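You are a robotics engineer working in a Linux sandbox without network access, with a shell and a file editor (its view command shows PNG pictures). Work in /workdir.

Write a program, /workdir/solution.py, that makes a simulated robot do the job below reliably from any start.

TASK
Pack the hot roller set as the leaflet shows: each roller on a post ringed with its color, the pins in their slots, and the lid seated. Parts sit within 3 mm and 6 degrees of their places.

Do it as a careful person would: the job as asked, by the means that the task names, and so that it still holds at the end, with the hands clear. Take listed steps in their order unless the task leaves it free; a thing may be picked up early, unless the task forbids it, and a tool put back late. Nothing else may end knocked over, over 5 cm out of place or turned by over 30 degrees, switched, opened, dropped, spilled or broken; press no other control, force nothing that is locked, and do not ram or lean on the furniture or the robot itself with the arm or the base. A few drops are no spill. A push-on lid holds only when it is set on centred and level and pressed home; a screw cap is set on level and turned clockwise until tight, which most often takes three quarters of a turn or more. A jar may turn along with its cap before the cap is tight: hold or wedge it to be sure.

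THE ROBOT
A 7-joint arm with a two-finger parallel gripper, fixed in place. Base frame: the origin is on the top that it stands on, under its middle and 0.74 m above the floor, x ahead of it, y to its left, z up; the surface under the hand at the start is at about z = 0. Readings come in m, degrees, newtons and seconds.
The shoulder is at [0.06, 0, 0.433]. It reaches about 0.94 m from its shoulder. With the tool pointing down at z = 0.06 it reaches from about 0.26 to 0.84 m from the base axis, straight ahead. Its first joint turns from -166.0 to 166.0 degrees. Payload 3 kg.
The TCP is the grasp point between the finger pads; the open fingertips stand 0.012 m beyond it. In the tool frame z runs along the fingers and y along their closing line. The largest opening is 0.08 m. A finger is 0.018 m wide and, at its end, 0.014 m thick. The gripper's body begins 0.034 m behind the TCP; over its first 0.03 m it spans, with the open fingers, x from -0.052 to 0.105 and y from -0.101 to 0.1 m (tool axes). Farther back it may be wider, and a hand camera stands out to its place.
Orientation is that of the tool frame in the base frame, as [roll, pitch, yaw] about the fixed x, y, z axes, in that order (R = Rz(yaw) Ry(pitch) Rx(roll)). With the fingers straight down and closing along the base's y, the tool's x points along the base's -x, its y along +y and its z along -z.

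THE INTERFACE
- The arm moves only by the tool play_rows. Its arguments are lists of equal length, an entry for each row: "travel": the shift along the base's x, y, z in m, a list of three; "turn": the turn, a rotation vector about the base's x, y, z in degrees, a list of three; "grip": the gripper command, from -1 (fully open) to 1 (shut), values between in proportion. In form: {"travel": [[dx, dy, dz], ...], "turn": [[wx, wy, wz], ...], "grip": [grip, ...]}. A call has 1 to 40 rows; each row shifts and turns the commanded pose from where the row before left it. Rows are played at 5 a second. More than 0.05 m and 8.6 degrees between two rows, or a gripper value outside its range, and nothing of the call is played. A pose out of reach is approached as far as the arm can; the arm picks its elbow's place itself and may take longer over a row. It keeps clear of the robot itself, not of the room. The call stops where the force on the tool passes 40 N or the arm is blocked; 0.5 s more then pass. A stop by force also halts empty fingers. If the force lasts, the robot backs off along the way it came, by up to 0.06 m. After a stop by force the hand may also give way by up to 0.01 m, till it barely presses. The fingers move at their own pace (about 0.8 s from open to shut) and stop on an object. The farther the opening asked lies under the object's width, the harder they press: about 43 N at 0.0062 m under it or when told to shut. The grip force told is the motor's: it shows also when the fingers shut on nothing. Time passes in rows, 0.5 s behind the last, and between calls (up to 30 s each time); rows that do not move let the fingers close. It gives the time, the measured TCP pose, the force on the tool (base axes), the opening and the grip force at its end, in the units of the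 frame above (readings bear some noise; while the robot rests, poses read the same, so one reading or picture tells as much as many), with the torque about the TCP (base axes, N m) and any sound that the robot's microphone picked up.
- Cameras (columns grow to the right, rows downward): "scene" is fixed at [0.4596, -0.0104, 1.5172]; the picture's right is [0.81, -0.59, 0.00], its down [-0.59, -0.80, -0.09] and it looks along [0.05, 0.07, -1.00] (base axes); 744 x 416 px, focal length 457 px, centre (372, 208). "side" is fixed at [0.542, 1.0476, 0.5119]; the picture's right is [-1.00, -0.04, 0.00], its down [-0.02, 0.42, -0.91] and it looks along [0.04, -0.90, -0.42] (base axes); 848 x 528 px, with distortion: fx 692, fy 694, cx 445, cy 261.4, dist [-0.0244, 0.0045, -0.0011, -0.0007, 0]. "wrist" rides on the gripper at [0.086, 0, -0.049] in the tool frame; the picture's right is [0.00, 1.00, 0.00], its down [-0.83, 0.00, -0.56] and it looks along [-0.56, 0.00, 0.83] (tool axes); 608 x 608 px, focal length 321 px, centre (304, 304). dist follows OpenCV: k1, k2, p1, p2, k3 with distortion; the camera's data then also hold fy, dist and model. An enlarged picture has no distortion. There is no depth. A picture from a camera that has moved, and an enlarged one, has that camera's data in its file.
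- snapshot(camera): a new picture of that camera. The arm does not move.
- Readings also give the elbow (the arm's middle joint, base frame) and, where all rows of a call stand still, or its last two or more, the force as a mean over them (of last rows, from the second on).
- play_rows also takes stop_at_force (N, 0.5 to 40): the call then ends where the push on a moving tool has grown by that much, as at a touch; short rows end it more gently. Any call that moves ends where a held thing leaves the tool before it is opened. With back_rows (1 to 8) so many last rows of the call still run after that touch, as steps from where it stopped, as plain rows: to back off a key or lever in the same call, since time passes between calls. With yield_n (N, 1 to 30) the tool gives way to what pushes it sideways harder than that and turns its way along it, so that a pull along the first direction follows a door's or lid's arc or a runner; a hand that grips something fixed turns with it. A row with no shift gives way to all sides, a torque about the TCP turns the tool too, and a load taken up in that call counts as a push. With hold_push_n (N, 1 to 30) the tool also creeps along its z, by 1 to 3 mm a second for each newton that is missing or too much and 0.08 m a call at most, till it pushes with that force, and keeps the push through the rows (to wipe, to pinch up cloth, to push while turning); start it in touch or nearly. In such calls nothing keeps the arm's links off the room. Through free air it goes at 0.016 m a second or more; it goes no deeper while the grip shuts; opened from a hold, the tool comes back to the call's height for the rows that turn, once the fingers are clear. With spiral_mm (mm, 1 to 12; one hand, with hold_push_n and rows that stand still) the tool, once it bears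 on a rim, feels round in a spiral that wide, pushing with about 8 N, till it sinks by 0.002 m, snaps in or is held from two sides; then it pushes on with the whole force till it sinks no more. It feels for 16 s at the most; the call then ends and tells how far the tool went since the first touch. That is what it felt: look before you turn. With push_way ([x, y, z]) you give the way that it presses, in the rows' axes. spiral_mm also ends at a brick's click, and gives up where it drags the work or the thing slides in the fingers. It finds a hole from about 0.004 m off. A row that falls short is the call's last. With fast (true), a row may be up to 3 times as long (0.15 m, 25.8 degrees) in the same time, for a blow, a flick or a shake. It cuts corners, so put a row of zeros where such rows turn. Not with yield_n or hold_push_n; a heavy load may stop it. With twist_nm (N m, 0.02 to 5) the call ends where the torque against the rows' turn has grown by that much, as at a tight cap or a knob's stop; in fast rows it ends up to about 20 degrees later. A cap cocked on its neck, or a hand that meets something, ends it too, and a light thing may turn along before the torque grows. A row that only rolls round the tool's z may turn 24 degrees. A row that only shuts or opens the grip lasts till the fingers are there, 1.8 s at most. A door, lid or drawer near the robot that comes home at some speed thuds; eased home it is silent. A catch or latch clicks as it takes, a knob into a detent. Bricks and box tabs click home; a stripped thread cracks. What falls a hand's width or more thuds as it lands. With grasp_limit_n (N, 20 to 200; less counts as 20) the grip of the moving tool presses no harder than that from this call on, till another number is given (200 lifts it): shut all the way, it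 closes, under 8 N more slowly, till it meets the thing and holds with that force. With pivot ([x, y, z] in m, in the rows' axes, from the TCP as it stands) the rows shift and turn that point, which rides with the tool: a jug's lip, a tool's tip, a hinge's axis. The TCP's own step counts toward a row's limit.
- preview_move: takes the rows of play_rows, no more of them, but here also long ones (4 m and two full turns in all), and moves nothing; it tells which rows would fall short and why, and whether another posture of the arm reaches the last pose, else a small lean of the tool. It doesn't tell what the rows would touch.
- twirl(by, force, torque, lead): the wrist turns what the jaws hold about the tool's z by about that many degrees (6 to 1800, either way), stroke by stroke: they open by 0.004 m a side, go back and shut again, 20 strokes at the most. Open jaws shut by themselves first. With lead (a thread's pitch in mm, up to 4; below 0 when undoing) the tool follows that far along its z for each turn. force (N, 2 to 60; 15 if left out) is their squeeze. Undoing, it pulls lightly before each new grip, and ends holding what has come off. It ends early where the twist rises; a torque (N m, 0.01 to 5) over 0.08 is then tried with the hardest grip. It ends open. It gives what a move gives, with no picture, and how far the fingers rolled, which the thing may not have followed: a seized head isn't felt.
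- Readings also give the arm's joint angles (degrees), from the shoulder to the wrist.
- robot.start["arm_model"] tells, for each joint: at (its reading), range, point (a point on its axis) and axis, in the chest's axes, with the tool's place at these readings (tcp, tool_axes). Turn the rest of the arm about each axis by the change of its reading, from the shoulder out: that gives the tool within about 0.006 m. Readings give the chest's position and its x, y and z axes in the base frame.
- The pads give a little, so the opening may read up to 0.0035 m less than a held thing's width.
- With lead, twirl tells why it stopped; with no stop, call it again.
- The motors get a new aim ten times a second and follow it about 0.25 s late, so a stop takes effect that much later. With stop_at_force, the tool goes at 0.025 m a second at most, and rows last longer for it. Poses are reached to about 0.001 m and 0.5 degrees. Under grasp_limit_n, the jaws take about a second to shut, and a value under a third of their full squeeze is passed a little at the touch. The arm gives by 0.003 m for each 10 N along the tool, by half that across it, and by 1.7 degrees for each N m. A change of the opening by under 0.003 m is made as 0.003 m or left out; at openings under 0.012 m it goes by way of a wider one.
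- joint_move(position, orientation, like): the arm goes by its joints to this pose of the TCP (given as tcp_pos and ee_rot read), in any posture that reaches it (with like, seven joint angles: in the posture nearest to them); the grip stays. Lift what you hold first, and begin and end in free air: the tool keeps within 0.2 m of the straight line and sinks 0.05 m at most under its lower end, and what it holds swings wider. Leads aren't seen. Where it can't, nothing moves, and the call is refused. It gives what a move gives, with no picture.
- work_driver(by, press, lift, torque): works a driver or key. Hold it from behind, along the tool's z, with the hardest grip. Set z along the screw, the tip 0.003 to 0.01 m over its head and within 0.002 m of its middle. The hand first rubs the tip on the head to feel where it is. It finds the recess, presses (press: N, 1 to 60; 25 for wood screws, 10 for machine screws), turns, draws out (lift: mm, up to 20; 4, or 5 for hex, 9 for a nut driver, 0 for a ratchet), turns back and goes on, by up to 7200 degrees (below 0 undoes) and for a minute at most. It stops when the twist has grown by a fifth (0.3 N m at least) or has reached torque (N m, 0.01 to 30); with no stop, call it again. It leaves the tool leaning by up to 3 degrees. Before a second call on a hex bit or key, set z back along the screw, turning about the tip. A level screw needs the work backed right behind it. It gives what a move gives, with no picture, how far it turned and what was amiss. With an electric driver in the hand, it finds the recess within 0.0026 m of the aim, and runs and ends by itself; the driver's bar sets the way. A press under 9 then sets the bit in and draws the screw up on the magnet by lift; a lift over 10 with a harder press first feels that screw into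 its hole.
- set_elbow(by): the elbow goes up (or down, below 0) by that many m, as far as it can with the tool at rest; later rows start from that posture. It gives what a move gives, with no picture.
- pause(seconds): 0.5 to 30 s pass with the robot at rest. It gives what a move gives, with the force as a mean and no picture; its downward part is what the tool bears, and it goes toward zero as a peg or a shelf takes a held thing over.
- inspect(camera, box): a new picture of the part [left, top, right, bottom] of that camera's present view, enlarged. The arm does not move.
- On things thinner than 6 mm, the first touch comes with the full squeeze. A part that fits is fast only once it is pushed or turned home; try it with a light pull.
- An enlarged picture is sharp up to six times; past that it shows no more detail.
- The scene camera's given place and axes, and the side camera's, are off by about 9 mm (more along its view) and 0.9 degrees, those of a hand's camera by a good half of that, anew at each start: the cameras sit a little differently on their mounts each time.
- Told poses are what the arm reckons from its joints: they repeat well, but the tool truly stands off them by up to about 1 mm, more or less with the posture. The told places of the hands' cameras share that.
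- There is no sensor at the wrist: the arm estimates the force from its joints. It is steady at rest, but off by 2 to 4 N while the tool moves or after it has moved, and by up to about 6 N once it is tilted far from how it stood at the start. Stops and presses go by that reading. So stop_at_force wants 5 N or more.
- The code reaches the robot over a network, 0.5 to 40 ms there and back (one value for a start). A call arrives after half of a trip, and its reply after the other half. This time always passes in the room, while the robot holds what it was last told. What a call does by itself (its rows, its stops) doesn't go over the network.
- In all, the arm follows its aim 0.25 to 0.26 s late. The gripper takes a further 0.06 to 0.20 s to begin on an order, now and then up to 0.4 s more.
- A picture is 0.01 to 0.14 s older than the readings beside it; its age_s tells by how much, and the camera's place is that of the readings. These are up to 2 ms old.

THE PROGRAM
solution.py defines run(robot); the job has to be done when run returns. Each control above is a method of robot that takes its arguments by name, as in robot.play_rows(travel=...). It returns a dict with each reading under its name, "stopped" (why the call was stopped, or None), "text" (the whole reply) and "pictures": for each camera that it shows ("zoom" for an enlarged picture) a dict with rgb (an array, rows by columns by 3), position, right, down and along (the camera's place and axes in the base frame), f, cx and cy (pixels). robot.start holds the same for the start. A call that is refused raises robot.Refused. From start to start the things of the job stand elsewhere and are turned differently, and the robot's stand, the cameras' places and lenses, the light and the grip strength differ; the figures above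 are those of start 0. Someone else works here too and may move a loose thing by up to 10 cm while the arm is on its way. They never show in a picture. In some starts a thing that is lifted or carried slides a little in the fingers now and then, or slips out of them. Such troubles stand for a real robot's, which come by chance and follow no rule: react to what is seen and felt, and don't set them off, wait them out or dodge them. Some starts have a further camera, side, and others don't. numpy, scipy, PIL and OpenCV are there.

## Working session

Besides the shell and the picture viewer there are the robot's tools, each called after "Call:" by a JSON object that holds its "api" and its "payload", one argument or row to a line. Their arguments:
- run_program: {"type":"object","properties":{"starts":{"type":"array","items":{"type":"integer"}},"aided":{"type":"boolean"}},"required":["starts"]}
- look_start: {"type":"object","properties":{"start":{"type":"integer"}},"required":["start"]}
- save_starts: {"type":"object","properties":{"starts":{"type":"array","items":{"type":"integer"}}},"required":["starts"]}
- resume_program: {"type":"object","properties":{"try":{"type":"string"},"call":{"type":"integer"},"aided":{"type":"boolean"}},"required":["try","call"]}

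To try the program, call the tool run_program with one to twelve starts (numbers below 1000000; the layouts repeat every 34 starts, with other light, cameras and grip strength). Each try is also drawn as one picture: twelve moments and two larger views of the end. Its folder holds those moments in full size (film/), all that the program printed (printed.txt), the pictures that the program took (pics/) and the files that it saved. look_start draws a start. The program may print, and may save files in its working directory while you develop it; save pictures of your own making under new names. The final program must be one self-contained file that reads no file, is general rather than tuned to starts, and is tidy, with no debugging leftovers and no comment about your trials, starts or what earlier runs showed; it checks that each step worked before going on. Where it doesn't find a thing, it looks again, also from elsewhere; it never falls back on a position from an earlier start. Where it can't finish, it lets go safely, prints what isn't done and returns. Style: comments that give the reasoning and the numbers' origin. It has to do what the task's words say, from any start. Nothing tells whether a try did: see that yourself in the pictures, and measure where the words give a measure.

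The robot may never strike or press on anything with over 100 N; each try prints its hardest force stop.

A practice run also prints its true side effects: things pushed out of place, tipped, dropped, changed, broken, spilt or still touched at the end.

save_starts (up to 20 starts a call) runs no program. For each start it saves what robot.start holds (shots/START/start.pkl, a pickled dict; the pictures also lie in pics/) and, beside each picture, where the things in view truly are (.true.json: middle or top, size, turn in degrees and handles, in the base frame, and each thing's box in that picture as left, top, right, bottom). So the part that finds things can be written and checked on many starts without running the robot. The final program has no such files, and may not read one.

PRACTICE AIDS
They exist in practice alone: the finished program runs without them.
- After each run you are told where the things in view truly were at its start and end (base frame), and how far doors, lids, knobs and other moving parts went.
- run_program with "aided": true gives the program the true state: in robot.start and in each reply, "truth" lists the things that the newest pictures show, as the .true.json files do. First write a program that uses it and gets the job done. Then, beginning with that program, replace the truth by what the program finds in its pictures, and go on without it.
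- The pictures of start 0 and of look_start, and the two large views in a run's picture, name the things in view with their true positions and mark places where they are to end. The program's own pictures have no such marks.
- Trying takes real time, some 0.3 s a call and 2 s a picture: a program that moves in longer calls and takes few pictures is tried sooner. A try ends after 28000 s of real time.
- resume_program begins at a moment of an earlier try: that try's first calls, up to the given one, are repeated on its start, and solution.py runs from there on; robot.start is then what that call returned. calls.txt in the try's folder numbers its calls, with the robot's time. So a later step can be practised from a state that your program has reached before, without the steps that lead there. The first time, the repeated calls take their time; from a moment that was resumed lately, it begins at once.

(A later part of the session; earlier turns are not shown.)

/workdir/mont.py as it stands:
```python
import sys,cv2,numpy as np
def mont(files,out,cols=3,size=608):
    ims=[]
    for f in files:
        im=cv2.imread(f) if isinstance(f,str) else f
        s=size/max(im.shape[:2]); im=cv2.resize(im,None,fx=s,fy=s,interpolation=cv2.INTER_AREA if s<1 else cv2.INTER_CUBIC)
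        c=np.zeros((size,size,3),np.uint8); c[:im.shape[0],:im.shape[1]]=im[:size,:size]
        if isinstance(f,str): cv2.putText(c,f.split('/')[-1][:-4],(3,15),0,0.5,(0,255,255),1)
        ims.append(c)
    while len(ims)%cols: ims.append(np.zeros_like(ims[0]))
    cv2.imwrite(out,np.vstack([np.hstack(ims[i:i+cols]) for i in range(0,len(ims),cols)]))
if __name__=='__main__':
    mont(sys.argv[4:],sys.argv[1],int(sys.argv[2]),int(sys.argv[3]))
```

```bash
cd /workdir; cat src/f_job.py
```

```text
# ---------------------------------------------------------------------------------------------
# The job

# Radius and first bearing of the rounds of pictures; each shows the table from other places.
SWEEPS = ((0.31, 90), (0.36, 105), (0.42, 90))
# Shifts along and across the pads with which a part is lowered in turn, until it goes in. Posts
# and slots take a part from 2.5 mm off.
FEELING = ((0, 0), (0.002, 0), (-0.002, 0), (0, 0.002), (0, -0.002), (0.004, 0), (-0.004, 0))
PATIENCE = 24            # steps in a row that may pass without another part packed


def name(kind):
    return f'{kind} roller' if kind in ROLLER_RADIUS else kind


class Job:
    def __init__(self, robot):
        self.robot, self.arm, self.camera, self.world = robot, Arm(robot), Camera(), World()
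        self.planner = Planner(self.world, self.arm)
        self.sweeps = itertools.cycle(SWEEPS)
        self.surveyed = False
        self.stuck = False                   # the last step failed without the hand having moved
        self.kind = None                     # the leaflet's step in hand
        self.carried = None                  # the plan, while its part is in the fingers
        self.doubt = None                    # a kind of part and a place, to be looked at first

    # -- moving and looking

    @property
    def bulk(self):
        return Bulk(self.arm.gap, self.carried)

    def route(self, goal):
        ways = routes(self.arm.hand, goal, self.bulk, self.world.obstacles())
        return next((path for path in itertools.islice(ways, 8) if self.arm.can_follow(path)), None)

    def travel(self, goal, path=None):
        path = path or self.route(goal)
        if path is None:
            raise Setback('there is no free way for the arm')
        stopped = self.arm.follow(path)
        self.check_hold(stopped)
        self.arm.wary |= bool(stopped)
        if stopped or np.linalg.norm(self.arm.hand[:3, 3] - goal[:3, 3]) > 0.005:
            raise Setback('the arm did not arrive')
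        self.arm.raise_elbow()

    def straighten(self):
        """A move by the joints swings wide, so it is begun above the leaflet's top if it can be."""
        bearing = float(polar(self.arm.hand[:3, 3])[1])
        self.planner.verdicts.clear()
        try:
            self.travel(pose(cartesian(0.45, bearing, 0.38), bearing))
        except Setback:
            self.arm.move(self.bulk.lifted(self.arm.hand, LEAFLET_HEIGHT + 0.1), TOUCH)
        with contextlib.suppress(self.robot.Refused):
            self.arm.untwist(bearing)

    def go_over(self, point, height, turn=None, past=0.025):
        """Takes the camera above a point, as near to this height and wrist turn as there is room.

        The camera looks down just behind the TCP, which therefore goes a little past the point.
        """
        turn = wrist_turn(self.arm.hand) if turn is None else turn
        radius, bearing = polar(point)
        bulk, obstacles = self.bulk, self.world.obstacles()

        def suits(hand):
            # The camera sees from straight down the hand to the fingertips, 50 degrees further on.
            ahead, aside, below = (local(hand, point) - CAMERA) * (1, 1, -1)
            return (0 < ahead < 1.1 * below and abs(aside) < 0.6 * below
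                    and bulk.clearance(hand, obstacles) > 0.02)

        changes = itertools.product(range(-90, 181, 30), (0, 0.06, 0.12),
                                    (0, -0.08, -0.16, 0.05, 0.1, 0.15), (0, 25))
        changes = sorted(changes, key=lambda change: np.abs(
            np.subtract(change, (turn, 0, 0, 0)) / (30, 0.06, 0.06, 12)).sum())
        hands = (pose(cartesian(radius + outward, bearing, height + rise), bearing + option, tilt)
                 @ pose((past, 0, 0)) for option, rise, outward, tilt in changes)
        for hand in itertools.islice(filter(suits, hands), 16):
            path = self.route(hand)
            if path is not None:
                return self.travel(hand, path)
        raise Setback('there is no place to look from')

    def picture(self):
        load = self.carried and apply(self.carried.held, body(self.carried.kind))
        picture = self.robot.snapshot(camera='wrist')['pictures']['wrist']
        return View(self.camera, picture, self.arm.hand, self.arm.gap, load)

    def look(self):
        view = self.picture()
        self.world.update(view)
        return view

    def sweep(self):
        """Pictures all round, from above the leaflet's top; each shows what the last one hid."""
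        radius, end = next(self.sweeps)
        bearings = range(-end, end + 1, 30)
        for bearing in bearings[::-1] if polar(self.arm.hand[:3, 3])[1] > 0 else bearings:
            self.travel(pose(cartesian(radius, bearing, 0.38), bearing, 8))
            if self.arm.gap < MAX_GAP - 0.005:
                self.arm.set_gap(MAX_GAP)
            yield self.picture()

    # -- getting to know the table

    def survey(self):
        world = self.world
        self.arm.move(self.bulk.lifted(self.arm.hand, LEAFLET_HEIGHT + 0.1))
        views = list(self.sweep())
        self.camera.mount = np.zeros(6)
        # The white fingers give a first balance, a rough one while the mount's error is unknown.
        fingers = lattice([-0.005], np.array([-1, 1]) * (MAX_GAP / 2 + 0.018),
                          np.linspace(0.012, 0.022, 20))
        self.camera.balance(views, [apply(view.hand, fingers) for view in views])
        for view in views:
            view.develop()
        world.heater = find_heater(views, world.filled)
        world.leaflet = None if world.heater is None else find_leaflet(views, world.heater)
        if world.leaflet is None:
            raise Setback('the heater or the leaflet is not to be seen')
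        self.calibrate()
        for view in views:
            view.develop()
        better = find_leaflet(views, world.heater)
        world.leaflet = world.leaflet if better is None else better
        for view in views:
            world.update(view)
        self.planner.table = list(zip(views, table_likeness(views, world.heater)))
        self.surveyed = True
        for kind in KINDS:                   # a part that wasn't seen might be run into
            if world.missing(kind) > 0:
                self.seek(kind, None)

    def calibrate(self):
        """A mount that is off makes the heater seem to move as the hand turns round it."""
        world, views = self.world, []
        for turn, along, height in ((-90, 0.05, 0.24), (0, -0.05, 0.2),
                                    (90, 0.05, 0.2), (180, -0.05, 0.24)):
            self.go_over(apply(world.heater, (along, 0, 0)), height, turn)
            views.append(self.picture())
        # The mount's error and that of the heater's first place add up to 25 mm, or 40 pixels.
        world.heater, share = fit(views, heater_shape(world.filled), world.heater, ON_TABLE,
                                  reaches=(40, 30, 22, 14, 10, 7, 5, 3, 2, 2), calibrate=True)
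        if share < 0.75:
            raise Setback('the pictures of the heater do not agree')
        # The pin block, between its slots, is a white that lies in the same light as the parts.
        block = apply(world.heater, lattice(np.linspace(0.104, 0.123, 5),
                                            np.linspace(-0.036, 0.036, 4), [PIN_BLOCK[2][1]]))
        self.camera.balance(views, [block[view.shows(block)] for view in views])

    def find_heater_again(self):
        world = self.world
        for turn in (0, 90, -90):
            self.go_over(world.heater[:3, 3], 0.36, turn)
            view = self.picture()
            if world.measure_heater([view]):
                return
            guess = find_heater([view], world.filled)
            if guess is not None and world.measure_heater([view], guess):
                return
        raise Setback('the heater is not where it was')

    def search(self, near):
        """Pictures of ever more of the table: round a place, if one is given, then all over."""
        for height, turn in ((0.2, None), (0.28, 120), (0.28, 0)) if near is not None else ():
            self.go_over(near, height, turn)
            yield self.picture()
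        yield from self.sweep()

    def seek(self, kind, near):
        """Looks for a part until one is found, or none is missing."""
        world, examined = self.world, []
        wanted = max(world.missing(kind) - 1, 0)
        for view in self.search(near):
            world.update(view)
            for hint in world.hints(view, kind)[:2]:
                if (world.missing(kind) > wanted
                        and sum(np.linalg.norm(hint - old) < 0.04 for old in examined) < 2):
                    examined.append(hint)
                    with contextlib.suppress(Setback):
                        self.examine(kind, hint)
            if world.missing(kind) <= wanted:
                return
        raise Setback(f'a {name(kind)} is not to be seen')

    def examine(self, kind, point):
        """Measures a part in any attitude, in slanting views from four sides."""
        world, missing, views = self.world, self.world.missing(kind), []
        turns = (-90, 0, 90, 180)
        for turn in turns if wrist_turn(self.arm.hand) < 45 else turns[::-1]:
            self.go_over(point, 0.3 if kind == 'lid' else 0.2, turn, past=-0.05)
            views.append(self.look())
            if world.missing(kind) < missing:                # it simply stands there
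                return
        if apart(pose(point), world.heater) < 0.25:          # the part may have struck it
            world.measure_heater(views)
            # Or it is home. From one side, a bare post's tip can pass for a roller's dot.
            for seat in world.open_seats(kind):
                if sum(world.is_seated(views[:count], seat) for count in (1, 2, 3, 4)) > 2:
                    return world.filled.add(seat)
        evidence = [world.evidence(view, kind) for view in views]
        frame = locate(views, evidence, kind, point, world.heater)
        if frame is not None:
            world.adopt(kind, frame)

    def verify(self, seats):
        """Looks, from here and then from other sides, until each seat is seen to hold its part."""
        world, views = self.world, []
        for turn in (None, 0, 90, 180):
            point = np.mean([world.seat(seat)[:3, 3] for seat in seats], axis=0)
            if turn is not None:             # a slanting view shows a part that sits too high
                self.go_over(point, 0.3 if len(SEATS) - 1 in seats else 0.22, turn, past=-0.05)
            views.append(self.look())
            world.measure_heater(views[-2:])
            seats = [seat for seat in seats if not world.is_seated(views, seat)]
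            if not seats:
                return
        world.filled -= set(seats)
        kind = SEATS[seats[0]][0]
        self.doubt = kind, point
        raise Setback(f'a {name(kind)} is not seated')

    # -- one part

    def mistrust(self, part):
        """Has a part's place looked at again; one that is askew has to be measured anew."""
        self.doubt = part.kind, middle(part.kind, part.frame)
        if part.askew and part in self.world.loose:
            self.world.loose.remove(part)

    def approach(self, plan):
        """Brings the open hand over the part and measures it anew; False if the plan is void."""
        world, old = self.world, plan.part
        self.arm.set_gap(plan.grasp.view_gap)
        stood = world.slot(old) if old in world.racked() else old.frame
        self.travel(backed_off(plan.pick, HOVER))
        view = self.look()
        if old.askew:                        # it has just been measured, and from four sides
            return old in world.loose
        seen = [part for part in world.parts(old.kind) if part.seen_in is view]
        part = min(seen, key=lambda part: apart(part.frame, old.frame), default=None)
        if old in world.loose:
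            world.loose.remove(old)
        if part is None or apart(part.frame, old.frame) > 0.01:
            self.planner.mishaps.append(plan.pick)           # it may show better from elsewhere
            if world.missing(old.kind) > 0:
                self.mistrust(old)
            return False
        racked = world.racked()
        stands = world.slot(part) if part in racked else part.frame
        stands = min((stands @ turn for turn in symmetries(part.kind)),
                     key=lambda frame: turned(frame, stood))
        pick = stands @ np.linalg.inv(stood) @ plan.pick
        room = Bulk(plan.grasp.approach_gap).clearance(pick, world.obstacles(
            but=racked if part in racked else [part]))
        if turned(stands, stood) > 8 or room < 0:
            return False
        if plan.draws_rack:
            plan.place = pick @ np.linalg.inv(plan.pick) @ plan.place
        plan.part, plan.pick = part, pick
        return True

    def lower_round(self, plan):
        """Takes the open fingers down round the part; False if they come to bear on something."""
        arm, bulk, obstacles = self.arm, Bulk(plan.grasp.approach_gap), self.world.obstacles()
        # Two pins that lean together leave just a finger's thickness between them.
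        entry = max((straddling(plan.pick, plan.part) @ pose((0, y, 0))
                     for y in sorted(np.linspace(-0.0035, 0.0035, 15), key=abs)),
                    key=lambda hand: round(bulk.distance(hand, obstacles), 4))
        height = HOVER - 0.01
        for y in (0, 0.0015, -0.0015):
            goal = entry @ pose((0, y, 0))
            arm.move(backed_off(goal, height))
            arm.move(goal, TOUCH)
            height = arm.hand[2, 3] - goal[2, 3]
            if height < 0.003:
                if apart(goal, plan.pick) > 0.001:
                    arm.move(plan.pick, TOUCH)
                return True
            height += 0.008
            arm.move(backed_off(goal, height))
        return False

    def tip_away(self, plan):
        """Tips a pin away from one that it leans against, with the fingertips on its head."""
        arm, pin = self.arm, plan.part
        for other in self.world.racked():
            # Upright, the heads are 30 mm apart; a finger needs 21 mm, and some to spare.
            if other is not pin and apart(other.frame, pin.frame) < 0.026:
                side = -np.sign(local(straddling(plan.pick, pin), middle('pin', other.frame))[1])
                over = straddling(plan.pick, pin) @ pose((0, 0.003 * side, 0))
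                arm.set_gap(0)
                arm.move(raised(over, 0.022))
                arm.move(over, TOUCH)
                # The arm gives by 1.5 mm under 5 N, which is enough to drag the head along.
                arm.move(raised(arm.hand, -0.0015) @ pose((0, 0.01 * side, 0)), 2 * TOUCH)
                return

    def grip(self, plan):
        arm, part = self.arm, plan.part
        arm.set_gap(plan.grasp.approach_gap)
        if self.lower_round(plan):
            arm.set_gap(0)
            if abs(arm.gap - plan.grasp.width) < 0.004:      # the pads give by up to 0.0035
                return
            arm.set_gap(max(arm.gap + 0.006, plan.grasp.approach_gap))
        elif part in self.world.racked():
            self.tip_away(plan)
        arm.move(backed_off(arm.hand, plan.pick[2, 3] + HOVER - arm.hand[2, 3]), TOUCH)
        self.mistrust(part)
        if apart(plan.pick, self.world.heater) < 0.4:        # it may have been put in the way
            self.find_heater_again()
        raise Setback(f'the fingers did not get hold of the {name(part.kind)}')

    def check_hold(self, stopped=None):
        """Makes sure that the carried part, if any, is still between the fingers."""
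        if self.carried is None:
            return
        if stopped:                          # the fingers may not have closed on nothing yet
            self.arm.set_gap(0)
        if self.arm.gap < 0.002:
            kind, self.carried = self.carried.kind, None
            self.doubt = kind, self.arm.hand[:3, 3]
            self.arm.wait(3)                 # for it to come to rest
            raise Setback(f'the {name(kind)} slipped out of the fingers')

    def draw_rack(self, plan):
        """Slides the rack along by the pin that is in the fingers."""
        arm, world = self.arm, self.world
        self.planner.drawn_from.append(world.rack)
        # Off the slot's floor the pin doesn't press the rack onto the table. The 30 rows start
        # and end softly, or the other pins would be shaken against each other.
        start, way = raised(plan.pick, 0.004), (plan.place - plan.pick)[:3, 3]
        lead = angles(plan.place @ np.linalg.inv(plan.pick))[0]
        arm.move(start)
        arm.follow([pose(way * share) @ swivelled(start, lead * share)
                    for share in np.sin(np.linspace(0, np.pi / 2, 30)) ** 2], 2 * TOUCH)
        arm.move(raised(arm.hand, -0.003))
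        shift = pose(np.append((arm.hand - plan.pick)[:2, 3], 0))
        world.rack = shift @ world.rack
        for pin in world.racked():
            pin.frame, pin.distance = shift @ pin.frame, np.inf
        arm.set_gap(plan.grasp.release_gap)
        arm.move(backed_off(arm.hand, HOVER))
        self.doubt = 'pin', world.rack[:3, 3]

    def rake(self, plan):
        """Drags a pin along under the shut fingertips, which hold it better than the table does."""
        arm = self.arm
        arm.set_gap(0)
        self.travel(raised(plan.pick, HOVER))
        arm.move(raised(plan.pick, 0.01), TOUCH)
        arm.follow([raised(plan.pick, z) for z in np.linspace(0.01, -0.008, 13)], TOUCH)
        if arm.hand[2, 3] < plan.pick[2, 3] + 0.005:         # higher up it is on something else
            arm.drag((plan.place - plan.pick)[:3, 3])
            plan.part.frame = pose(np.append((arm.hand - plan.pick)[:2, 3], 0)) @ plan.part.frame
        self.planner.mishaps.append(plan.pick)               # in case that the pin stayed behind
        self.mistrust(plan.part)
        arm.move(raised(arm.hand, HOVER), TOUCH)

    def lift(self, plan):
        self.world.loose.remove(plan.part)
        self.carried = plan
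        # Slowly at first, so that the part slides off whatever it touches.
        self.check_hold(self.arm.move(raised(plan.pick, 0.03), TOUCH))
        self.check_hold(self.arm.move(raised(plan.pick, HOVER)))

    def aim(self, plan):
        """Looks at the part's place from straight above it; gives the hand's goal."""
        world, goal = self.world, plan.place
        if plan.seat is None:
            self.travel(self.bulk.lifted(goal, HOVER))
            self.look()
            if self.bulk.distance(goal, world.obstacles()) < 0:
                raise Setback('the place is not free')
            return goal
        over_heater = np.linalg.inv(world.heater) @ goal
        self.travel(self.bulk.lifted(goal, CRUISE))
        if not world.measure_heater([self.picture()]):
            self.find_heater_again()
        goal = plan.place = world.heater @ over_heater
        if apart(goal, self.arm.hand) > 0.01 or turned(goal, self.arm.hand) > 8:
            self.travel(self.bulk.lifted(goal, CRUISE))
            world.measure_heater([self.picture()])
            goal = plan.place = world.heater @ over_heater
        if Bulk(plan.grasp.width).clearance(raised(goal, plan.drop), world.obstacles()) < -0.002:
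            raise Setback('there is no room for the hand at the seat')
        return goal

    def put(self, plan):
        """Lowers the part under a force limit; where it meets an edge, tries again close by."""
        arm, kind = self.arm, plan.kind
        # It may have slid down in the fingers by 5 mm. A touch higher up than this is a miss.
        limit = 0.012
        if plan.seat is not None and kind != 'lid':
            limit = ENGAGEMENT[kind] - (0.005 if kind == 'pin' else 0.016)
        clings = False
        for x, y in FEELING:
            goal = self.aim(plan)
            goal = pose(apply(pose(yaw=angles(goal)[0]), (x, y, 0))) @ goal
            self.check_hold(arm.move(raised(goal, arm.hand[2, 3] - goal[2, 3] - 0.005)))
            # The arm gives by 3 mm under 10 N, which presses the lid home. The last 10 mm go in
            # short rows, for a soft touch.
            press = 0.003 if kind == 'lid' else 0.001
            last = [raised(goal, plan.drop + z) for z in np.linspace(0.01, -press, 9)]
            self.check_hold(arm.follow(leg(arm.hand, last[0]) + last[1:], TOUCH))
            if arm.hand[2, 3] - goal[2, 3] >= limit:
                self.check_hold(arm.move(raised(arm.hand, 0.02)))
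            elif self.let_go(clings):
                return
            else:
                clings = True
        raise Setback(f'the {name(kind)} does not go into its place')

    def let_go(self, clings=False):
        """Opens the fingers and backs off; False if the part comes along, and is gripped again."""
        arm, down, plan, self.carried = self.arm, self.arm.hand, self.carried, None
        arm.set_gap(plan.grasp.release_gap)
        # A part may cling to one pad. While its seat holds it, a lean of the hand peels it off.
        for tilt in (15, -15) if clings else ():
            if self.bulk.clearance(down @ pose(tilt=tilt), self.world.obstacles()) > 0:
                arm.move(down @ pose(tilt=tilt), TOUCH)
                arm.move(down, TOUCH)
        self.doubt = plan.kind, middle(plan.kind, down @ plan.held)
        arm.move(backed_off(arm.hand, HOVER + 0.01 - plan.drop))
        arm.set_gap(0)
        if arm.gap > 0.002:
            print(f'Setback: the {name(plan.kind)} came up with the open fingers.')
            self.carried = plan
        return self.carried is None

    def put_back(self):
        """Sets the carried part down: aside, where it came from or, failing that, right here."""
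        arm, pick, aside = self.arm, self.carried.pick, self.planner.aside(self.carried)
        if aside is not None:
            self.carried = aside
            with contextlib.suppress(Setback):
                return self.put(aside)
        if self.carried is not None:
            with contextlib.suppress(Setback):
                self.travel(raised(pick, HOVER))
        if self.carried is not None:
            arm.move(raised(arm.hand, pick[2, 3] - arm.hand[2, 3]), TOUCH)
            self.let_go()

    def handle(self, plan):
        if plan.rakes:
            return self.rake(plan)
        if not self.approach(plan):
            return
        self.grip(plan)
        if plan.draws_rack:
            return self.draw_rack(plan)
        self.lift(plan)
        self.put(plan)
        if plan.seat is not None:
            self.world.filled.add(plan.seat)
            self.doubt, self.arm.wary, self.planner.mishaps = None, False, []
            self.verify([plan.seat])

    # -- the whole of it

    def begin(self, kind):
        """What is due before a step of the leaflet."""
        world = self.world
        if kind == 'pin' and world.parts(kind):              # seen from afar, they can't be parted
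            self.doubt = kind, np.mean([pin.frame[:3, 3] for pin in world.parts(kind)], axis=0)
        if kind == 'lid':                                    # nothing can be mended under it
            self.go_over(world.heater[:3, 3], 0.22, past=-0.05)
            self.verify(sorted(world.filled))
        self.kind = kind

    def step(self):
        """Does the next thing that the state of the table calls for."""
        world = self.world
        if self.carried is not None:
            return self.put_back()
        if self.arm.twisted or self.stuck:
            self.straighten()
        if not self.surveyed:
            return self.survey()
        kind = next(filter(world.open_seats, KINDS))
        if kind != self.kind:
            self.begin(kind)
        if self.doubt is not None or not world.parts(kind):
            doubt, self.doubt = self.doubt or (kind, None), None
            return self.seek(*doubt)
        plan = self.planner.choose(kind)
        if plan is None:
            self.mistrust(max(world.parts(kind), key=lambda part: (part.askew, part.distance)))
            raise Setback(f'no grip leaves room for the {name(kind)}')
        try:
            self.handle(plan)
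        except Setback:
            self.planner.mishaps += [plan.pick, plan.place]
            raise

    def pack(self):
        most = idle = 0
        while len(self.world.filled) < len(SEATS) and idle < PATIENCE:
            before = self.arm.hand
            try:
                self.step()
                self.stuck = False
            except (Setback, self.robot.Refused) as trouble:
                print(f'Setback: {trouble}.')
                self.stuck = np.allclose(before, self.arm.hand, atol=0.002)
            except (ValueError, cv2.error) as trouble:       # the next pictures may serve better
                print(f'Setback: a measurement gave no result ({trouble}).')
            idle = 0 if len(self.world.filled) > most else idle + 1
            most = max(most, len(self.world.filled))

    def wind_up(self):
        """Leaves the hand empty and clear of everything, and says how far the job got."""
        with contextlib.suppress(Setback, self.robot.Refused):
            if self.carried is not None:
                self.put_back()
            self.arm.move(self.bulk.lifted(self.arm.hand, CRUISE + HOVER), TOUCH)
        left = [f'{len(self.world.open_seats(kind))} x {name(kind)}'
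                for kind in filter(self.world.open_seats, KINDS)]
        print(f'Not done; still to be packed: {", ".join(left)}.' if left
              else 'Done: all rollers and pins are packed and the lid is seated.')


def run(robot):
    job = Job(robot)
    try:
        job.pack()
    finally:
        job.wind_up()
```

```bash
cd /workdir; cat src/c_world.py; ls runs | tail; ls runs/059* | head -40
```

```text
# ---------------------------------------------------------------------------------------------
# What is known about the table

@dataclass(eq=False)
class Part:
    kind: str
    frame: np.ndarray
    distance: float = 0.0                    # from the camera, when it was measured
    seen_in: View = None
    askew: bool = False                      # fallen over, or resting on something else


def solid(kind):
    """Points all over a part, for keeping clear of it."""
    if kind == 'lid':
        return np.vstack([box_surface(LID, 0.012), box_surface(LID_HANDLE, 0.006)])
    if kind == 'pin':                        # a finger slides past the head's rounded edges
        head = np.array(PIN_HEAD) + [(0, 0), (0.001, -0.001), (0, 0)]
        return np.vstack([box_surface(head, 0.006), lattice(PIN_LEGS, [0], [0, 0.015, 0.03])])
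    return np.vstack([circle(ROLLER_RADIUS[kind], z) for z in np.linspace(0, ROLLER_HEIGHT, 5)]
                     + [circle(ROLLER_RADIUS[kind] / 2, ROLLER_HEIGHT)])


def packed(kind):
    """Points all over the room that a part may take up in its seat."""
    leans = (-PIN_LEAN, PIN_LEAN) if kind == 'pin' else (0,)
    return np.vstack([solid(kind) + (0, lean, 0) for lean in leans])


def post(kind):
    return np.vstack([circle(POST_TIP_RADIUS[kind] + 0.003, z, 8)
                      for z in np.linspace(0, POST_TOP - DECK[2][1], 4)])


HEATER_SOLID = np.vstack([box_surface(box, 0.012) for box in HEATER_BODY]
                         + [post(kind) + at for kind, at in SEATS if kind in ROLLER_RADIUS])
# The board is thick and rests on its back edge, so its face is 5 mm nearer than its foot seems.
LEAFLET_SOLID = leaflet_points(np.linspace(-0.5, 0.5, 36) * LEAFLET_WIDTH,
                               np.linspace(0, LEAFLET_HEIGHT, 24)) - (0.005, 0, 0)
# The plate and the arm's foot, a column of about 0.09 m radius.
ROBOT_SOLID = np.vstack([box_surface(PLATE, 0.012)] + [circle(0.09, z, 40) + (SHOULDER[0], 0, 0)
                                                       for z in np.arange(0.1, 0.5, 0.015)])


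def is_home(kind, frame, seat):
    """Within the task's 3 mm and 6 degrees. A lid caught on the deck's edge is 1.4 degrees off."""
    off = local(seat, apply(frame, (0, 0, 0.031))) - (0, 0, 0.031)
    lean = np.degrees(np.arccos(min(frame[2, 2], 1)))
    yaw = 0 if kind in ROLLER_RADIUS else (angles(frame)[0] - angles(seat)[0] + 90) % 180 - 90
    return (np.linalg.norm(off) < 0.003 and abs(off[2]) < 0.002 and abs(yaw) < 6
            and lean < (0.9 if kind == 'lid' else 6))


class World:
    def __init__(self):
        self.heater = self.leaflet = self.rack = None
        self.loose = []                      # parts that are still to be packed
        self.filled = set()                  # indices into SEATS

    def seat(self, index):
        return self.heater @ pose(SEATS[index][1])

    def open_seats(self, kind):
        return [i for i, (k, _) in enumerate(SEATS) if k == kind and i not in self.filled]

    def parts(self, kind):
        return [part for part in self.loose if part.kind == kind]

    def racked(self):
        return [pin for pin in self.parts('pin') if not pin.askew]

    def missing(self, kind):
        return len(self.open_seats(kind)) - len(self.parts(kind))

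    def obstacles(self, but=()):
        """Points all over what is known, but for some parts, some seats' contents or 'rack'."""
        things = [(self.heater, HEATER_SOLID), (self.leaflet, LEAFLET_SOLID),
                  (None if 'rack' in but else self.rack, box_surface(RACK, 0.01))]
        things += [(self.seat(i), packed(SEATS[i][0])) for i in self.filled if i not in but]
        things += [(part.frame, solid(part.kind)) for part in self.loose if part not in but]
        return np.vstack([ROBOT_SOLID] + [apply(frame, points) for frame, points in things
                                          if frame is not None])

    def measure_heater(self, views, guess=None):
        """Fits the heater anew; False if its edges aren't there. A real shift needs more proof."""
        guess = self.heater if guess is None else guess
        frame, share = fit(views, heater_shape(self.filled), guess, ON_TABLE, reaches=(6, 3, 2))
        agrees = share > np.interp(apart(frame, self.heater), (0.001, 0.003), (0.4, 0.7))
        if agrees:
            self.heater = frame
        return agrees

    def is_seated(self, views, index):
        """Whether the newest view shows a seat's part home; the lid's height takes two views."""
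        kind, seat = SEATS[index][0], self.seat(index)
        if kind in ROLLER_RADIUS:
            return any(np.linalg.norm(dot[:2] - seat[:2, 3]) < 0.003
                       for dot in find_dots(views[-1], kind, seat[2, 3] + ROLLER_HEIGHT))
        if kind == 'lid':
            frame, share = fit(views, part_shape(kind), seat, ANYHOW)
            return len(views) > 1 and share > 0.5 and is_home(kind, frame, seat)
        frame, share = fit(views[-1:], part_shape(kind), seat, ON_TABLE)
        along, across, _ = np.abs(local(seat, frame[:3, 3]))
        return share > 0.5 and along < 0.003 and across < 0.003 + PIN_LEAN

    def behind_leaflet(self, view, points):
        """Which points the leaflet hides; paint seen there belongs to its drawings."""
        eye, spots = local(self.leaflet, view.frame()[:3, 3]), local(self.leaflet, points)
        before, behind = (p[..., :1] - p[..., 2:] * LEAFLET_LEAN for p in (eye, spots))
        crossing = eye + (spots - eye) * before / (before - behind + 1e-9)
        return (((before * behind)[..., 0] < 0) & (np.abs(crossing[..., 1]) < LEAFLET_WIDTH / 2)
                & (crossing[..., 2] < LEAFLET_HEIGHT))

    def could_stand_at(self, view, kind, point):
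        """Whether paint seen at this point may be that of a part standing on the table."""
        others = [apply(self.seat(i), packed(kind)) for i in self.filled if SEATS[i][0] == kind]
        others += [apply(part.frame, body(kind)) for part in self.parts(kind) if part.askew]
        return (polar(point)[0] < 0.95 and view.shows(point[None])[0]
                and not self.behind_leaflet(view, point)
                and (np.abs(local(self.heater, point)[:2]) > np.array(HEATER_BASE)[:2, 1]).any()
                and not any(view.sample(view.hull_mask(other), point[None])[0] for other in others))

    def standing_parts(self, view, kind):
        """The poses of the standing parts of one kind that a picture shows."""
        if kind in ROLLER_RADIUS:
            frames = [pose((dot[0], dot[1], 0)) for dot in find_dots(view, kind, ROLLER_HEIGHT)
                      if self.could_stand_at(view, kind, dot)]
            # A roller on its side shows a dot as well, but no body below that.
            return [frame for frame in frames if painted_share(view, kind, frame) > 0.6]
        height = middle(kind, standing(kind))[2]
        patches = [(mask, view.on_plane(pixel, height)) for mask, pixel in blobs(view.paint(kind))]
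        frames = [match_blob(view, mask, point, kind) for mask, point in patches
                  if self.could_stand_at(view, kind, point)]
        frames = [frame for frame in frames if frame is not None]
        if kind == 'lid':
            return frames
        # A pin that lies flat can look like one that stands, but only the rack holds pins up.
        return [frame for frame in frames if self.in_rack(frame)
                or sum(apart(frame, other) < 0.07 for other in frames) > 1]

    def slot(self, pin):
        """The pose that a pin in the rack would have if it didn't lean."""
        if self.rack is not None:
            slots = local(pin.frame, apply(self.rack, lattice([0], RACK_SLOTS, [PIN_IN_RACK])))
            nearest = slots[np.linalg.norm(slots, axis=1).argmin()]
            if np.linalg.norm(nearest) < PIN_LEAN + 0.002:
                return pin.frame @ pose((0, nearest[1], 0))
        return pin.frame

    def in_rack(self, frame):
        """Whether a pin stands where the rack or another standing pin was last seen."""
        return any(apart(frame, pin.frame) < 0.015 for pin in self.racked()) or (
            self.rack is not None and box_distance(RACK, local(self.rack, frame[None, :3, 3])) < 0)

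    def update(self, view):
        """Notes the parts that a picture shows, and forgets those whose place it shows empty."""
        for kind in filter(self.open_seats, KINDS):
            for frame in self.standing_parts(view, kind):
                distance = np.linalg.norm(view.frame()[:3, 3] - frame[:3, 3])
                self.note(Part(kind, frame, distance, view))
        # Seen at a slant, a part may only be hidden behind another.
        self.loose = [part for part in self.loose if part.askew
                      or view.slant(part.frame[:3, 3]) > 45
                      or not view.shows(apply(part.frame, body(part.kind))).all()
                      or painted_share(view, part.kind, part.frame) > 0.1]
        spots = np.array([pin.frame[:2, 3] for pin in self.racked()])
        if len(spots) == 5 and cdist(spots, spots).max() < 0.14:    # the rack is under its pins
            row = np.linalg.svd(spots - spots.mean(0))[2][0]
            self.rack = pose(np.append(spots.mean(0), 0), np.degrees(np.arctan2(-row[0], row[1])))

    def note(self, new):
        # Two things can't stand nearer together than this; for pins it is half the rack's pitch.
        same = {'pin': 0.015, 'lid': 0.14}.get(new.kind, 0.025)
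        for old in self.parts(new.kind):
            distance = np.linalg.norm(middle(old.kind, old.frame) - middle(new.kind, new.frame))
            if distance < same:
                self.loose.remove(old)
                # The closer look was better, unless the two differ by more than a far one is off.
                if old.distance < new.distance > 0.3 and distance < 0.01 * new.distance:
                    new.frame, new.distance, new.askew = old.frame, old.distance, old.askew
        self.loose.append(new)

    def evidence(self, view, kind):
        """1 on paint that nothing known accounts for, -1 off the paint, 0 where neither is sure."""
        things = [(part.kind, apply(part.frame, body(part.kind))) for part in self.loose]
        for index, (other, _) in enumerate(SEATS[:-1]):
            if index in self.filled:
                things.append((other, apply(self.seat(index), packed(other))))
            elif other in ROLLER_RADIUS:     # the shiny post mirrors its ring
                things += [(other, apply(self.seat(index), points))
                           for points in (post(other), circle(ROLLER_RADIUS[other], 0))]
        paint = cv2.morphologyEx(view.paint(kind), cv2.MORPH_OPEN, np.ones((3, 3), np.uint8))
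        image = (2 * paint - 1) * view.clear
        for other, points in things:
            if local(view.frame(), points)[:, 2].min() > 0.02:
                hull = cv2.dilate(view.hull_mask(points), np.ones((7, 7), np.uint8)) > 0
                image[hull & ((image < 0) | (other in (kind, 'lid')))] = 0
        ground = view.on_plane(np.dstack(np.indices(image.shape)[::-1]), 0)
        image[self.behind_leaflet(view, ground) & (image > 0)] = 0
        return image

    def hints(self, view, kind):
        """Places where a picture shows enough unexplained paint for a part, the likeliest first."""
        hints = []
        for mask, pixel in blobs(self.evidence(view, kind) > 0):
            point = view.on_plane(pixel, 0.04)
            scale = local(view.frame(), point)[2] / view.focal
            # Edge-on, a pin's head shows 100 mm2, and the other parts at least 500 mm2.
            size = mask.sum() * scale ** 2 / (100e-6 if kind == 'pin' else 500e-6)
            if polar(point)[0] < 0.95 and 0.4 < size < 15:
                hints.append((size, point))
        return [point for _, point in sorted(hints, key=lambda hint: -hint[0])]

    def adopt(self, kind, frame):
        """Takes in a part that was measured in any attitude: it may be home, standing or askew."""
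        for index in self.open_seats(kind):
            if is_home(kind, frame, self.seat(index)):
                self.filled.add(index)
                return
        # On the bare table its height and lean are known better than they can be measured.
        centre, axis = middle(kind, frame), frame[:3, 2]
        stances = [(standing(kind), angles(frame)[0])]
        stances += [(lying(kind), np.degrees(np.arctan2(axis[1], axis[0])))] * (kind != 'lid')
        for stance, yaw in stances:
            rest = pose(yaw=yaw) @ stance
            rest[:2, 3] += (centre - middle(kind, rest))[:2]
            leeway = {'lid': 1.5, 'pin': 15}.get(kind, 6)
            if (abs(middle(kind, rest)[2] - centre[2]) < 0.003
                    and rest[:3, 2] @ axis > np.cos(np.radians(leeway))):
                return self.note(Part(kind, rest, askew=stance[2, 2] < 0.5))
        self.note(Part(kind, frame, askew=True))


055_start213
056_start213
057_start213
058_start213
059_start206
059_start207
059_start208
059_start211
059_start215
059_start216
runs/059_start206:
calls.txt
film
film.png
pics
printed.txt
solution.py

runs/059_start207:
calls.txt
film
film.png
pics
printed.txt
solution.py

runs/059_start208:
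calls.txt
film
film.png
pics
printed.txt
solution.py

runs/059_start211:
calls.txt
film
film.png
pics
printed.txt
solution.py

runs/059_start215:
calls.txt
film
film.png
pics
printed.txt
solution.py
```

```bash
cd /workdir; for s in 206 208 215 216; do echo "== $s"; cut -c1-220 runs/059_start$s/printed.txt | uniq -c | head -60; done; cat drop2.py; tail -30 runs/059_start206/calls.txt | cut -c1-260
```

```text
== 206
      1 Setback: the pin slipped out of the fingers.
      1 drag 62 mm [0.158 0.486 0.018] [-180.   -0.   -0.] ok
     20 Setback: there is no free way for the arm.
      1 Not done; still to be packed: 4 x pin, 1 x lid.
== 208
      2 Setback: the pin slipped out of the fingers.
     12 Setback: no grip leaves room for the pin.
      1 Not done; still to be packed: 1 x pin, 1 x lid.
== 215
      1 Setback: the pin slipped out of the fingers.
      1 drag 81 mm [ 0.423 -0.18   0.018] [-45.   0.   0.] ok
      1 Setback: there is no place to look from.
      1 Setback: there is no free way for the arm.
      1 Setback: the pin slipped out of the fingers.
      1 drag 62 mm [ 0.419 -0.2    0.018] [-0.  0. -0.] ok
      1 Setback: there is no free way for the arm.
      1 Setback: a pin is not seated.
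      1 Not done; still to be packed: 1 x pin, 1 x lid.
== 216
      1 Setback: the pin slipped out of the fingers.
      1 drag 202 mm [ 0.184 -0.432  0.018] [-15.   0.  -0.] ok
      1 Setback: the pin slipped out of the fingers.
      1 drag 141 mm [ 0.304 -0.277  0.021] [ -0. -30.   0.] stopped in row 2: the force on the tool changed by as much a
      1 drag 141 mm [ 0.304 -0.277  0.021] [ -0. -30.  -0.] stopped in row 5: the force on the tool changed by as much a
      1 drag 141 mm [ 0.181 -0.348  0.02 ] [ -0. -15.  -0.] ok
      1 Not done; still to be packed: 1 x pin, 1 x lid.

# ---- dev only: lets pins fall on purpose and always drags them first
def _dropper():
    st = {'count': 0, 'armed': False, 'rake': False}
    follow, lift, choose, drag = Arm.follow, Job.lift, Planner.choose, Arm.drag
    def _lift(self, plan):
        st['job'] = self
        st.setdefault('rng', np.random.default_rng(int(abs(self.world.heater[0, 3]) * 1e7)))
        lift(self, plan)
        if plan.kind == 'pin' and not plan.part.askew:
            st['armed'] = st['count'] in (1, 3); st['count'] += 1
    def _follow(arm, path, force=None, **options):
        if st['armed']:
            st['armed'] = False; st['rake'] = True
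            k = int(st['rng'].integers(2, max(3, min(len(path), 9))))
            rows = arm.rows((path + path[-1:] * 5)[:k + 3])
            rows['grip'][k:] = [max(-1., 1 - 2 * (arm.gap + .02) / MAX_GAP)] * 3
            arm.reading = arm.robot.play_rows(**rows)
            return 'dropped'
        stopped = follow(arm, path, force, **options)
        if options: print('drag', len(path), 'mm', arm.hand[:3, 3].round(3), angles(arm.hand).round(), (stopped or 'ok')[:60])
        return stopped
    def _choose(self, kind):
        fallen = [part for part in self.world.parts(kind) if part.askew]
        if st['rake'] and fallen:
            st['rake'] = False
            return self.rake(fallen[0]) or choose(self, kind)
        return choose(self, kind)
    Arm.follow, Job.lift, Planner.choose = _follow, _lift, _choose
_dropper()
406 522.0 s play_rows
407 522.8 s joint_move
408 522.8 s preview_move
409 522.8 s preview_move
410 523.5 s play_rows
411 524.1 s preview_move
412 525.0 s play_rows
413 525.7 s joint_move
414 525.8 s preview_move
415 525.8 s preview_move
416 526.5 s play_rows
417 527.0 s preview_move
418 527.9 s play_rows
419 528.6 s joint_move
420 528.7 s preview_move
421 528.7 s preview_move
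422 529.4 s play_rows
423 529.9 s preview_move
424 530.8 s play_rows
425 531.5 s joint_move
426 531.6 s preview_move
427 531.6 s preview_move
428 532.4 s play_rows
429 532.9 s preview_move
430 533.8 s play_rows
431 534.5 s joint_move
432 534.6 s preview_move
433 534.6 s preview_move
434 535.3 s play_rows
435 536.7 s play_rows
```

View /workdir/runs/059_start206/film.png

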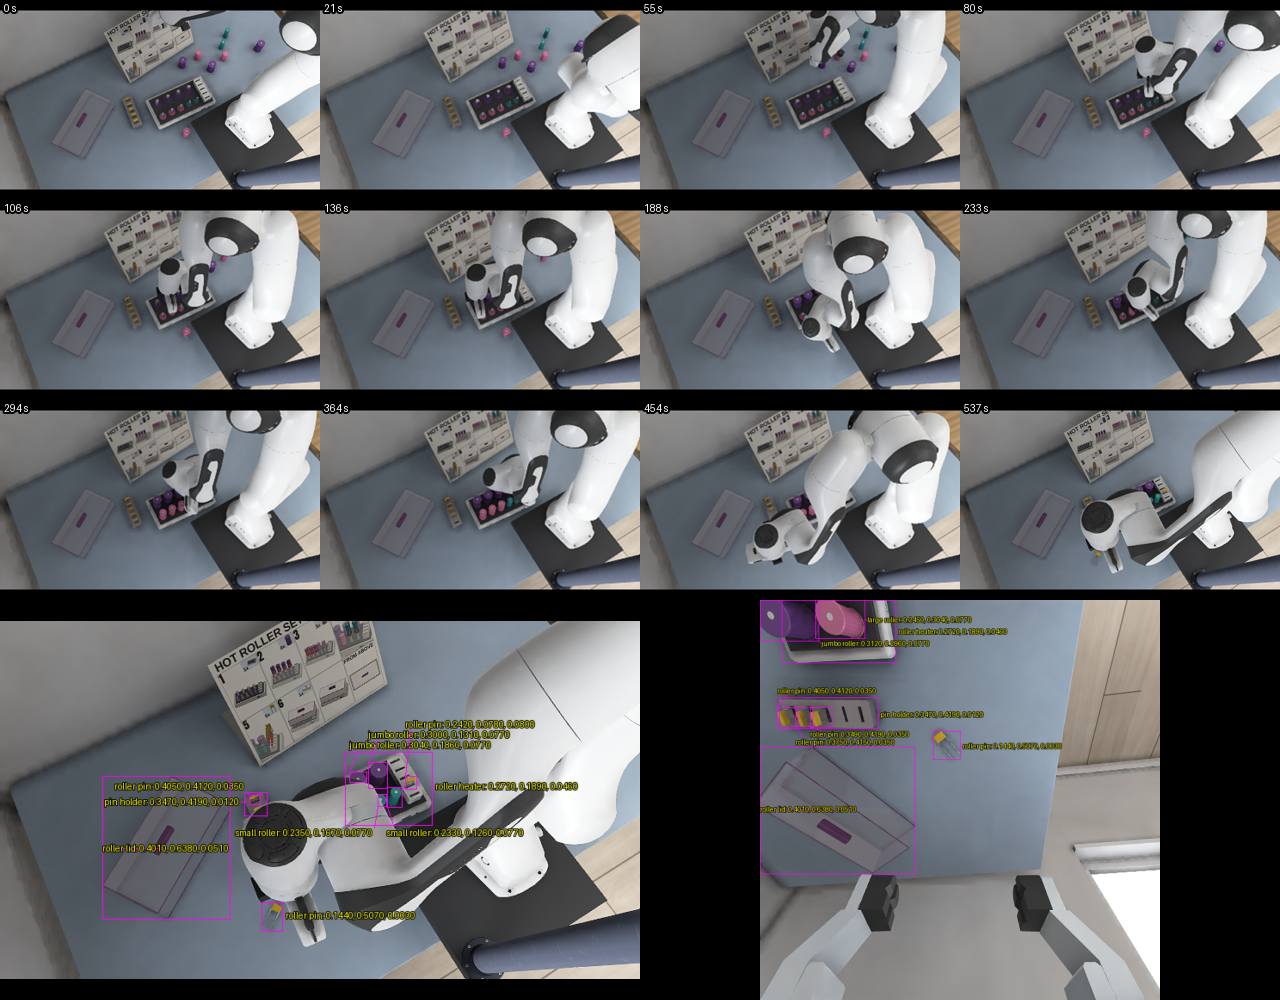

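```bash
cd /workdir; cat ld.py; cat h213.py; grep -n "" runs/059_start206/calls.txt | sed -n 285,345p | cut -c1-120; ls runs/059_start206/pics | tail -12
```

```text
import glob,pickle,numpy as np,cv2
from geo import load
import solution as S
from mont import mont
class Run:
    def __init__(s,d):
        s.d=d if d.startswith('runs') else 'runs/'+d; s.fs=sorted(glob.glob(s.d+'/pics/*_wrist.png'),key=lambda f:int(f.split('/')[-1].split('_')[0]))[1:]; s.ctx=pickle.load(open(s.d+'/ctx.pkl','rb'))
    def view(s,p,last=False):
        c=s.ctx[p-1]; cam=S.Camera(); k=s.ctx[-1] if last else c; cam.mount=k['mount']; cam.white=k['white']
        return S.View(cam,load(s.fs[p-1]),c['hand'],c['gap'],c['load']),c
    def world(s,p):
        c=s.ctx[p-1]; w=S.World(); w.heater=c['heater']; w.leaflet=c['leaflet']; w.rack=c['rack']; w.filled=set(c['filled']); w.loose=[S.Part(x[0],x[1],askew=len(x)>2 and x[2]) for x in c["loose"]]; return w
def draw(v,pts=None,box=None,scale=2,col=(0,255,0),im=None):
    box=box or (0,0,608,608)
    if im is None: im=cv2.resize(v.raw[box[1]:box[3],box[0]:box[2],::-1],None,fx=scale,fy=scale,interpolation=cv2.INTER_CUBIC)
    if pts is not None:
        for p in (pts if pts.shape[1]==2 else v.project(pts)):
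            if abs(p).max()<5000: cv2.circle(im,(int((p[0]+.5-box[0])*scale*8),int((p[1]+.5-box[1])*scale*8)),8,col,-1,cv2.LINE_AA,3)
    return im
class Plain:
    """A run without ctx.pkl: hand poses from the camera's files; survey replayed."""
    def __init__(s,d):
        s.d=d if d.startswith('runs') else 'runs/'+d; s.fs=sorted(glob.glob(s.d+'/pics/*_wrist.png'),key=lambda f:int(f.split('/')[-1].split('_')[0]))[1:]; s.cam=S.Camera()
    def view(s,p,gap=0.08):
        pic=load(s.fs[p-1]); r,dn,al=(np.array(pic[k],float) for k in ('right','down','along'))
        y=r/np.linalg.norm(r); x=0.83*dn+0.56*al; x-=x@y*y; x/=np.linalg.norm(x); H=np.eye(4); H[:3,:3]=np.c_[x,y,np.cross(x,y)]
        H[:3,3]=np.array(pic['position'])-H[:3,:3]@S.CAMERA
        return S.View(s.cam,pic,H,gap)
    def survey(s):
        vs=[s.view(p) for p in range(1,8)]; s.cam.balance(vs,[S.apply(v.hand,FING) for v in vs]); [v.develop() for v in vs]
        w=s.w=S.World(); h=S.find_heater(vs,set()); s.cv=[s.view(p) for p in range(8,12)]
        w.heater,s.share=S.fit(s.cv,S.heater_shape(set()),h,S.ON_TABLE,reaches=(40,30,22,14,10,7,5,3,2,2),calibrate=True)
        s.w0=s.cam.white.copy(); blk=S.apply(w.heater,BLK); s.cam.balance(s.cv,[blk[v.shows(blk)] for v in s.cv])
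        [v.develop() for v in vs+s.cv]; w.leaflet=S.find_leaflet(vs,w.heater); s.vs=vs
        return w
FING=S.lattice([-0.005],np.array([-1,1])*0.058,np.linspace(0.012,0.022,20)); BLK=S.lattice(np.linspace(.104,.123,5),np.linspace(-.036,.036,4),[.072])
import numpy as np, pickle, sys
heater, leaflet, rack, fr, mount, white = pickle.load(open('w213.pkl', 'rb'))
L = lambda a: 'np.array(%r)' % np.asarray(a).tolist()
src = ''.join(open('src/' + f).read() for f in sorted(__import__('os').listdir('src')) if f.endswith('.py'))
open('solution.py', 'w').write(src + f'''

def run(robot):
    job = Job(robot); w = job.world; arm = job.arm
    w.heater = {L(heater)}; w.leaflet = {L(leaflet)}; w.rack = {L(rack)}; w.filled = set(range(13))
    job.camera.mount = {L(mount)}; job.camera.white = np.float32({L(white)}); fr = {L(fr)}
    def show(t): print(t, arm.reading['tcp_pos'], arm.reading['wrist_force'], bool(arm.reading.get('stopped')))
''' + open(sys.argv[1]).read())
285:285 391.4 s preview_move
286:286 395.1 s play_rows
287:287 395.1 s snapshot
288:288 395.2 s preview_move
289:289 398.7 s play_rows
290:290 398.7 s snapshot
291:291 398.8 s preview_move
292:292 402.3 s play_rows
293:293 402.3 s snapshot
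294:294 402.4 s preview_move
295:295 405.9 s play_rows
296:296 406.0 s snapshot
297:297 425.9 s preview_move
298:298 425.9 s preview_move
299:299 426.6 s play_rows
300:300 426.7 s preview_move
301:301 430.2 s play_rows
302:302 432.9 s play_rows
303:303 435.6 s play_rows
304:304 444.1 s play_rows
305:305 449.2 s play_rows
306:306 452.3 s play_rows
307:307 452.3 s preview_move
308:308 454.2 s play_rows
309:309 454.3 s snapshot
310:310 454.4 s preview_move
311:311 457.7 s play_rows
312:312 458.9 s set_elbow
313:313 458.9 s snapshot
314:314 459.1 s preview_move
315:315 462.6 s play_rows
316:316 462.6 s snapshot
317:317 462.7 s preview_move
318:318 466.2 s play_rows
319:319 466.2 s snapshot
320:320 466.3 s preview_move
321:321 469.8 s play_rows
322:322 469.9 s snapshot
323:323 476.6 s preview_move
324:324 476.6 s preview_move
325:325 477.7 s play_rows
326:326 478.4 s preview_move
327:327 481.9 s play_rows
328:328 483.3 s joint_move
329:329 483.3 s preview_move
330:330 483.3 s preview_move
331:331 484.0 s play_rows
332:332 485.3 s play_rows
333:333 485.8 s preview_move
334:334 486.7 s play_rows
335:335 487.4 s joint_move
336:336 487.5 s preview_move
337:337 487.5 s preview_move
338:338 488.2 s play_rows
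339:339 488.7 s preview_move
340:340 489.6 s play_rows
341:341 490.3 s joint_move
342:342 490.4 s preview_move
343:343 490.4 s preview_move
344:344 491.1 s play_rows
345:345 491.6 s preview_move
335_wrist.json
335_wrist.png
350_wrist.json
350_wrist.png
354_wrist.json
354_wrist.png
357_wrist.json
357_wrist.png
360_wrist.json
360_wrist.png
363_wrist.json
363_wrist.png
```

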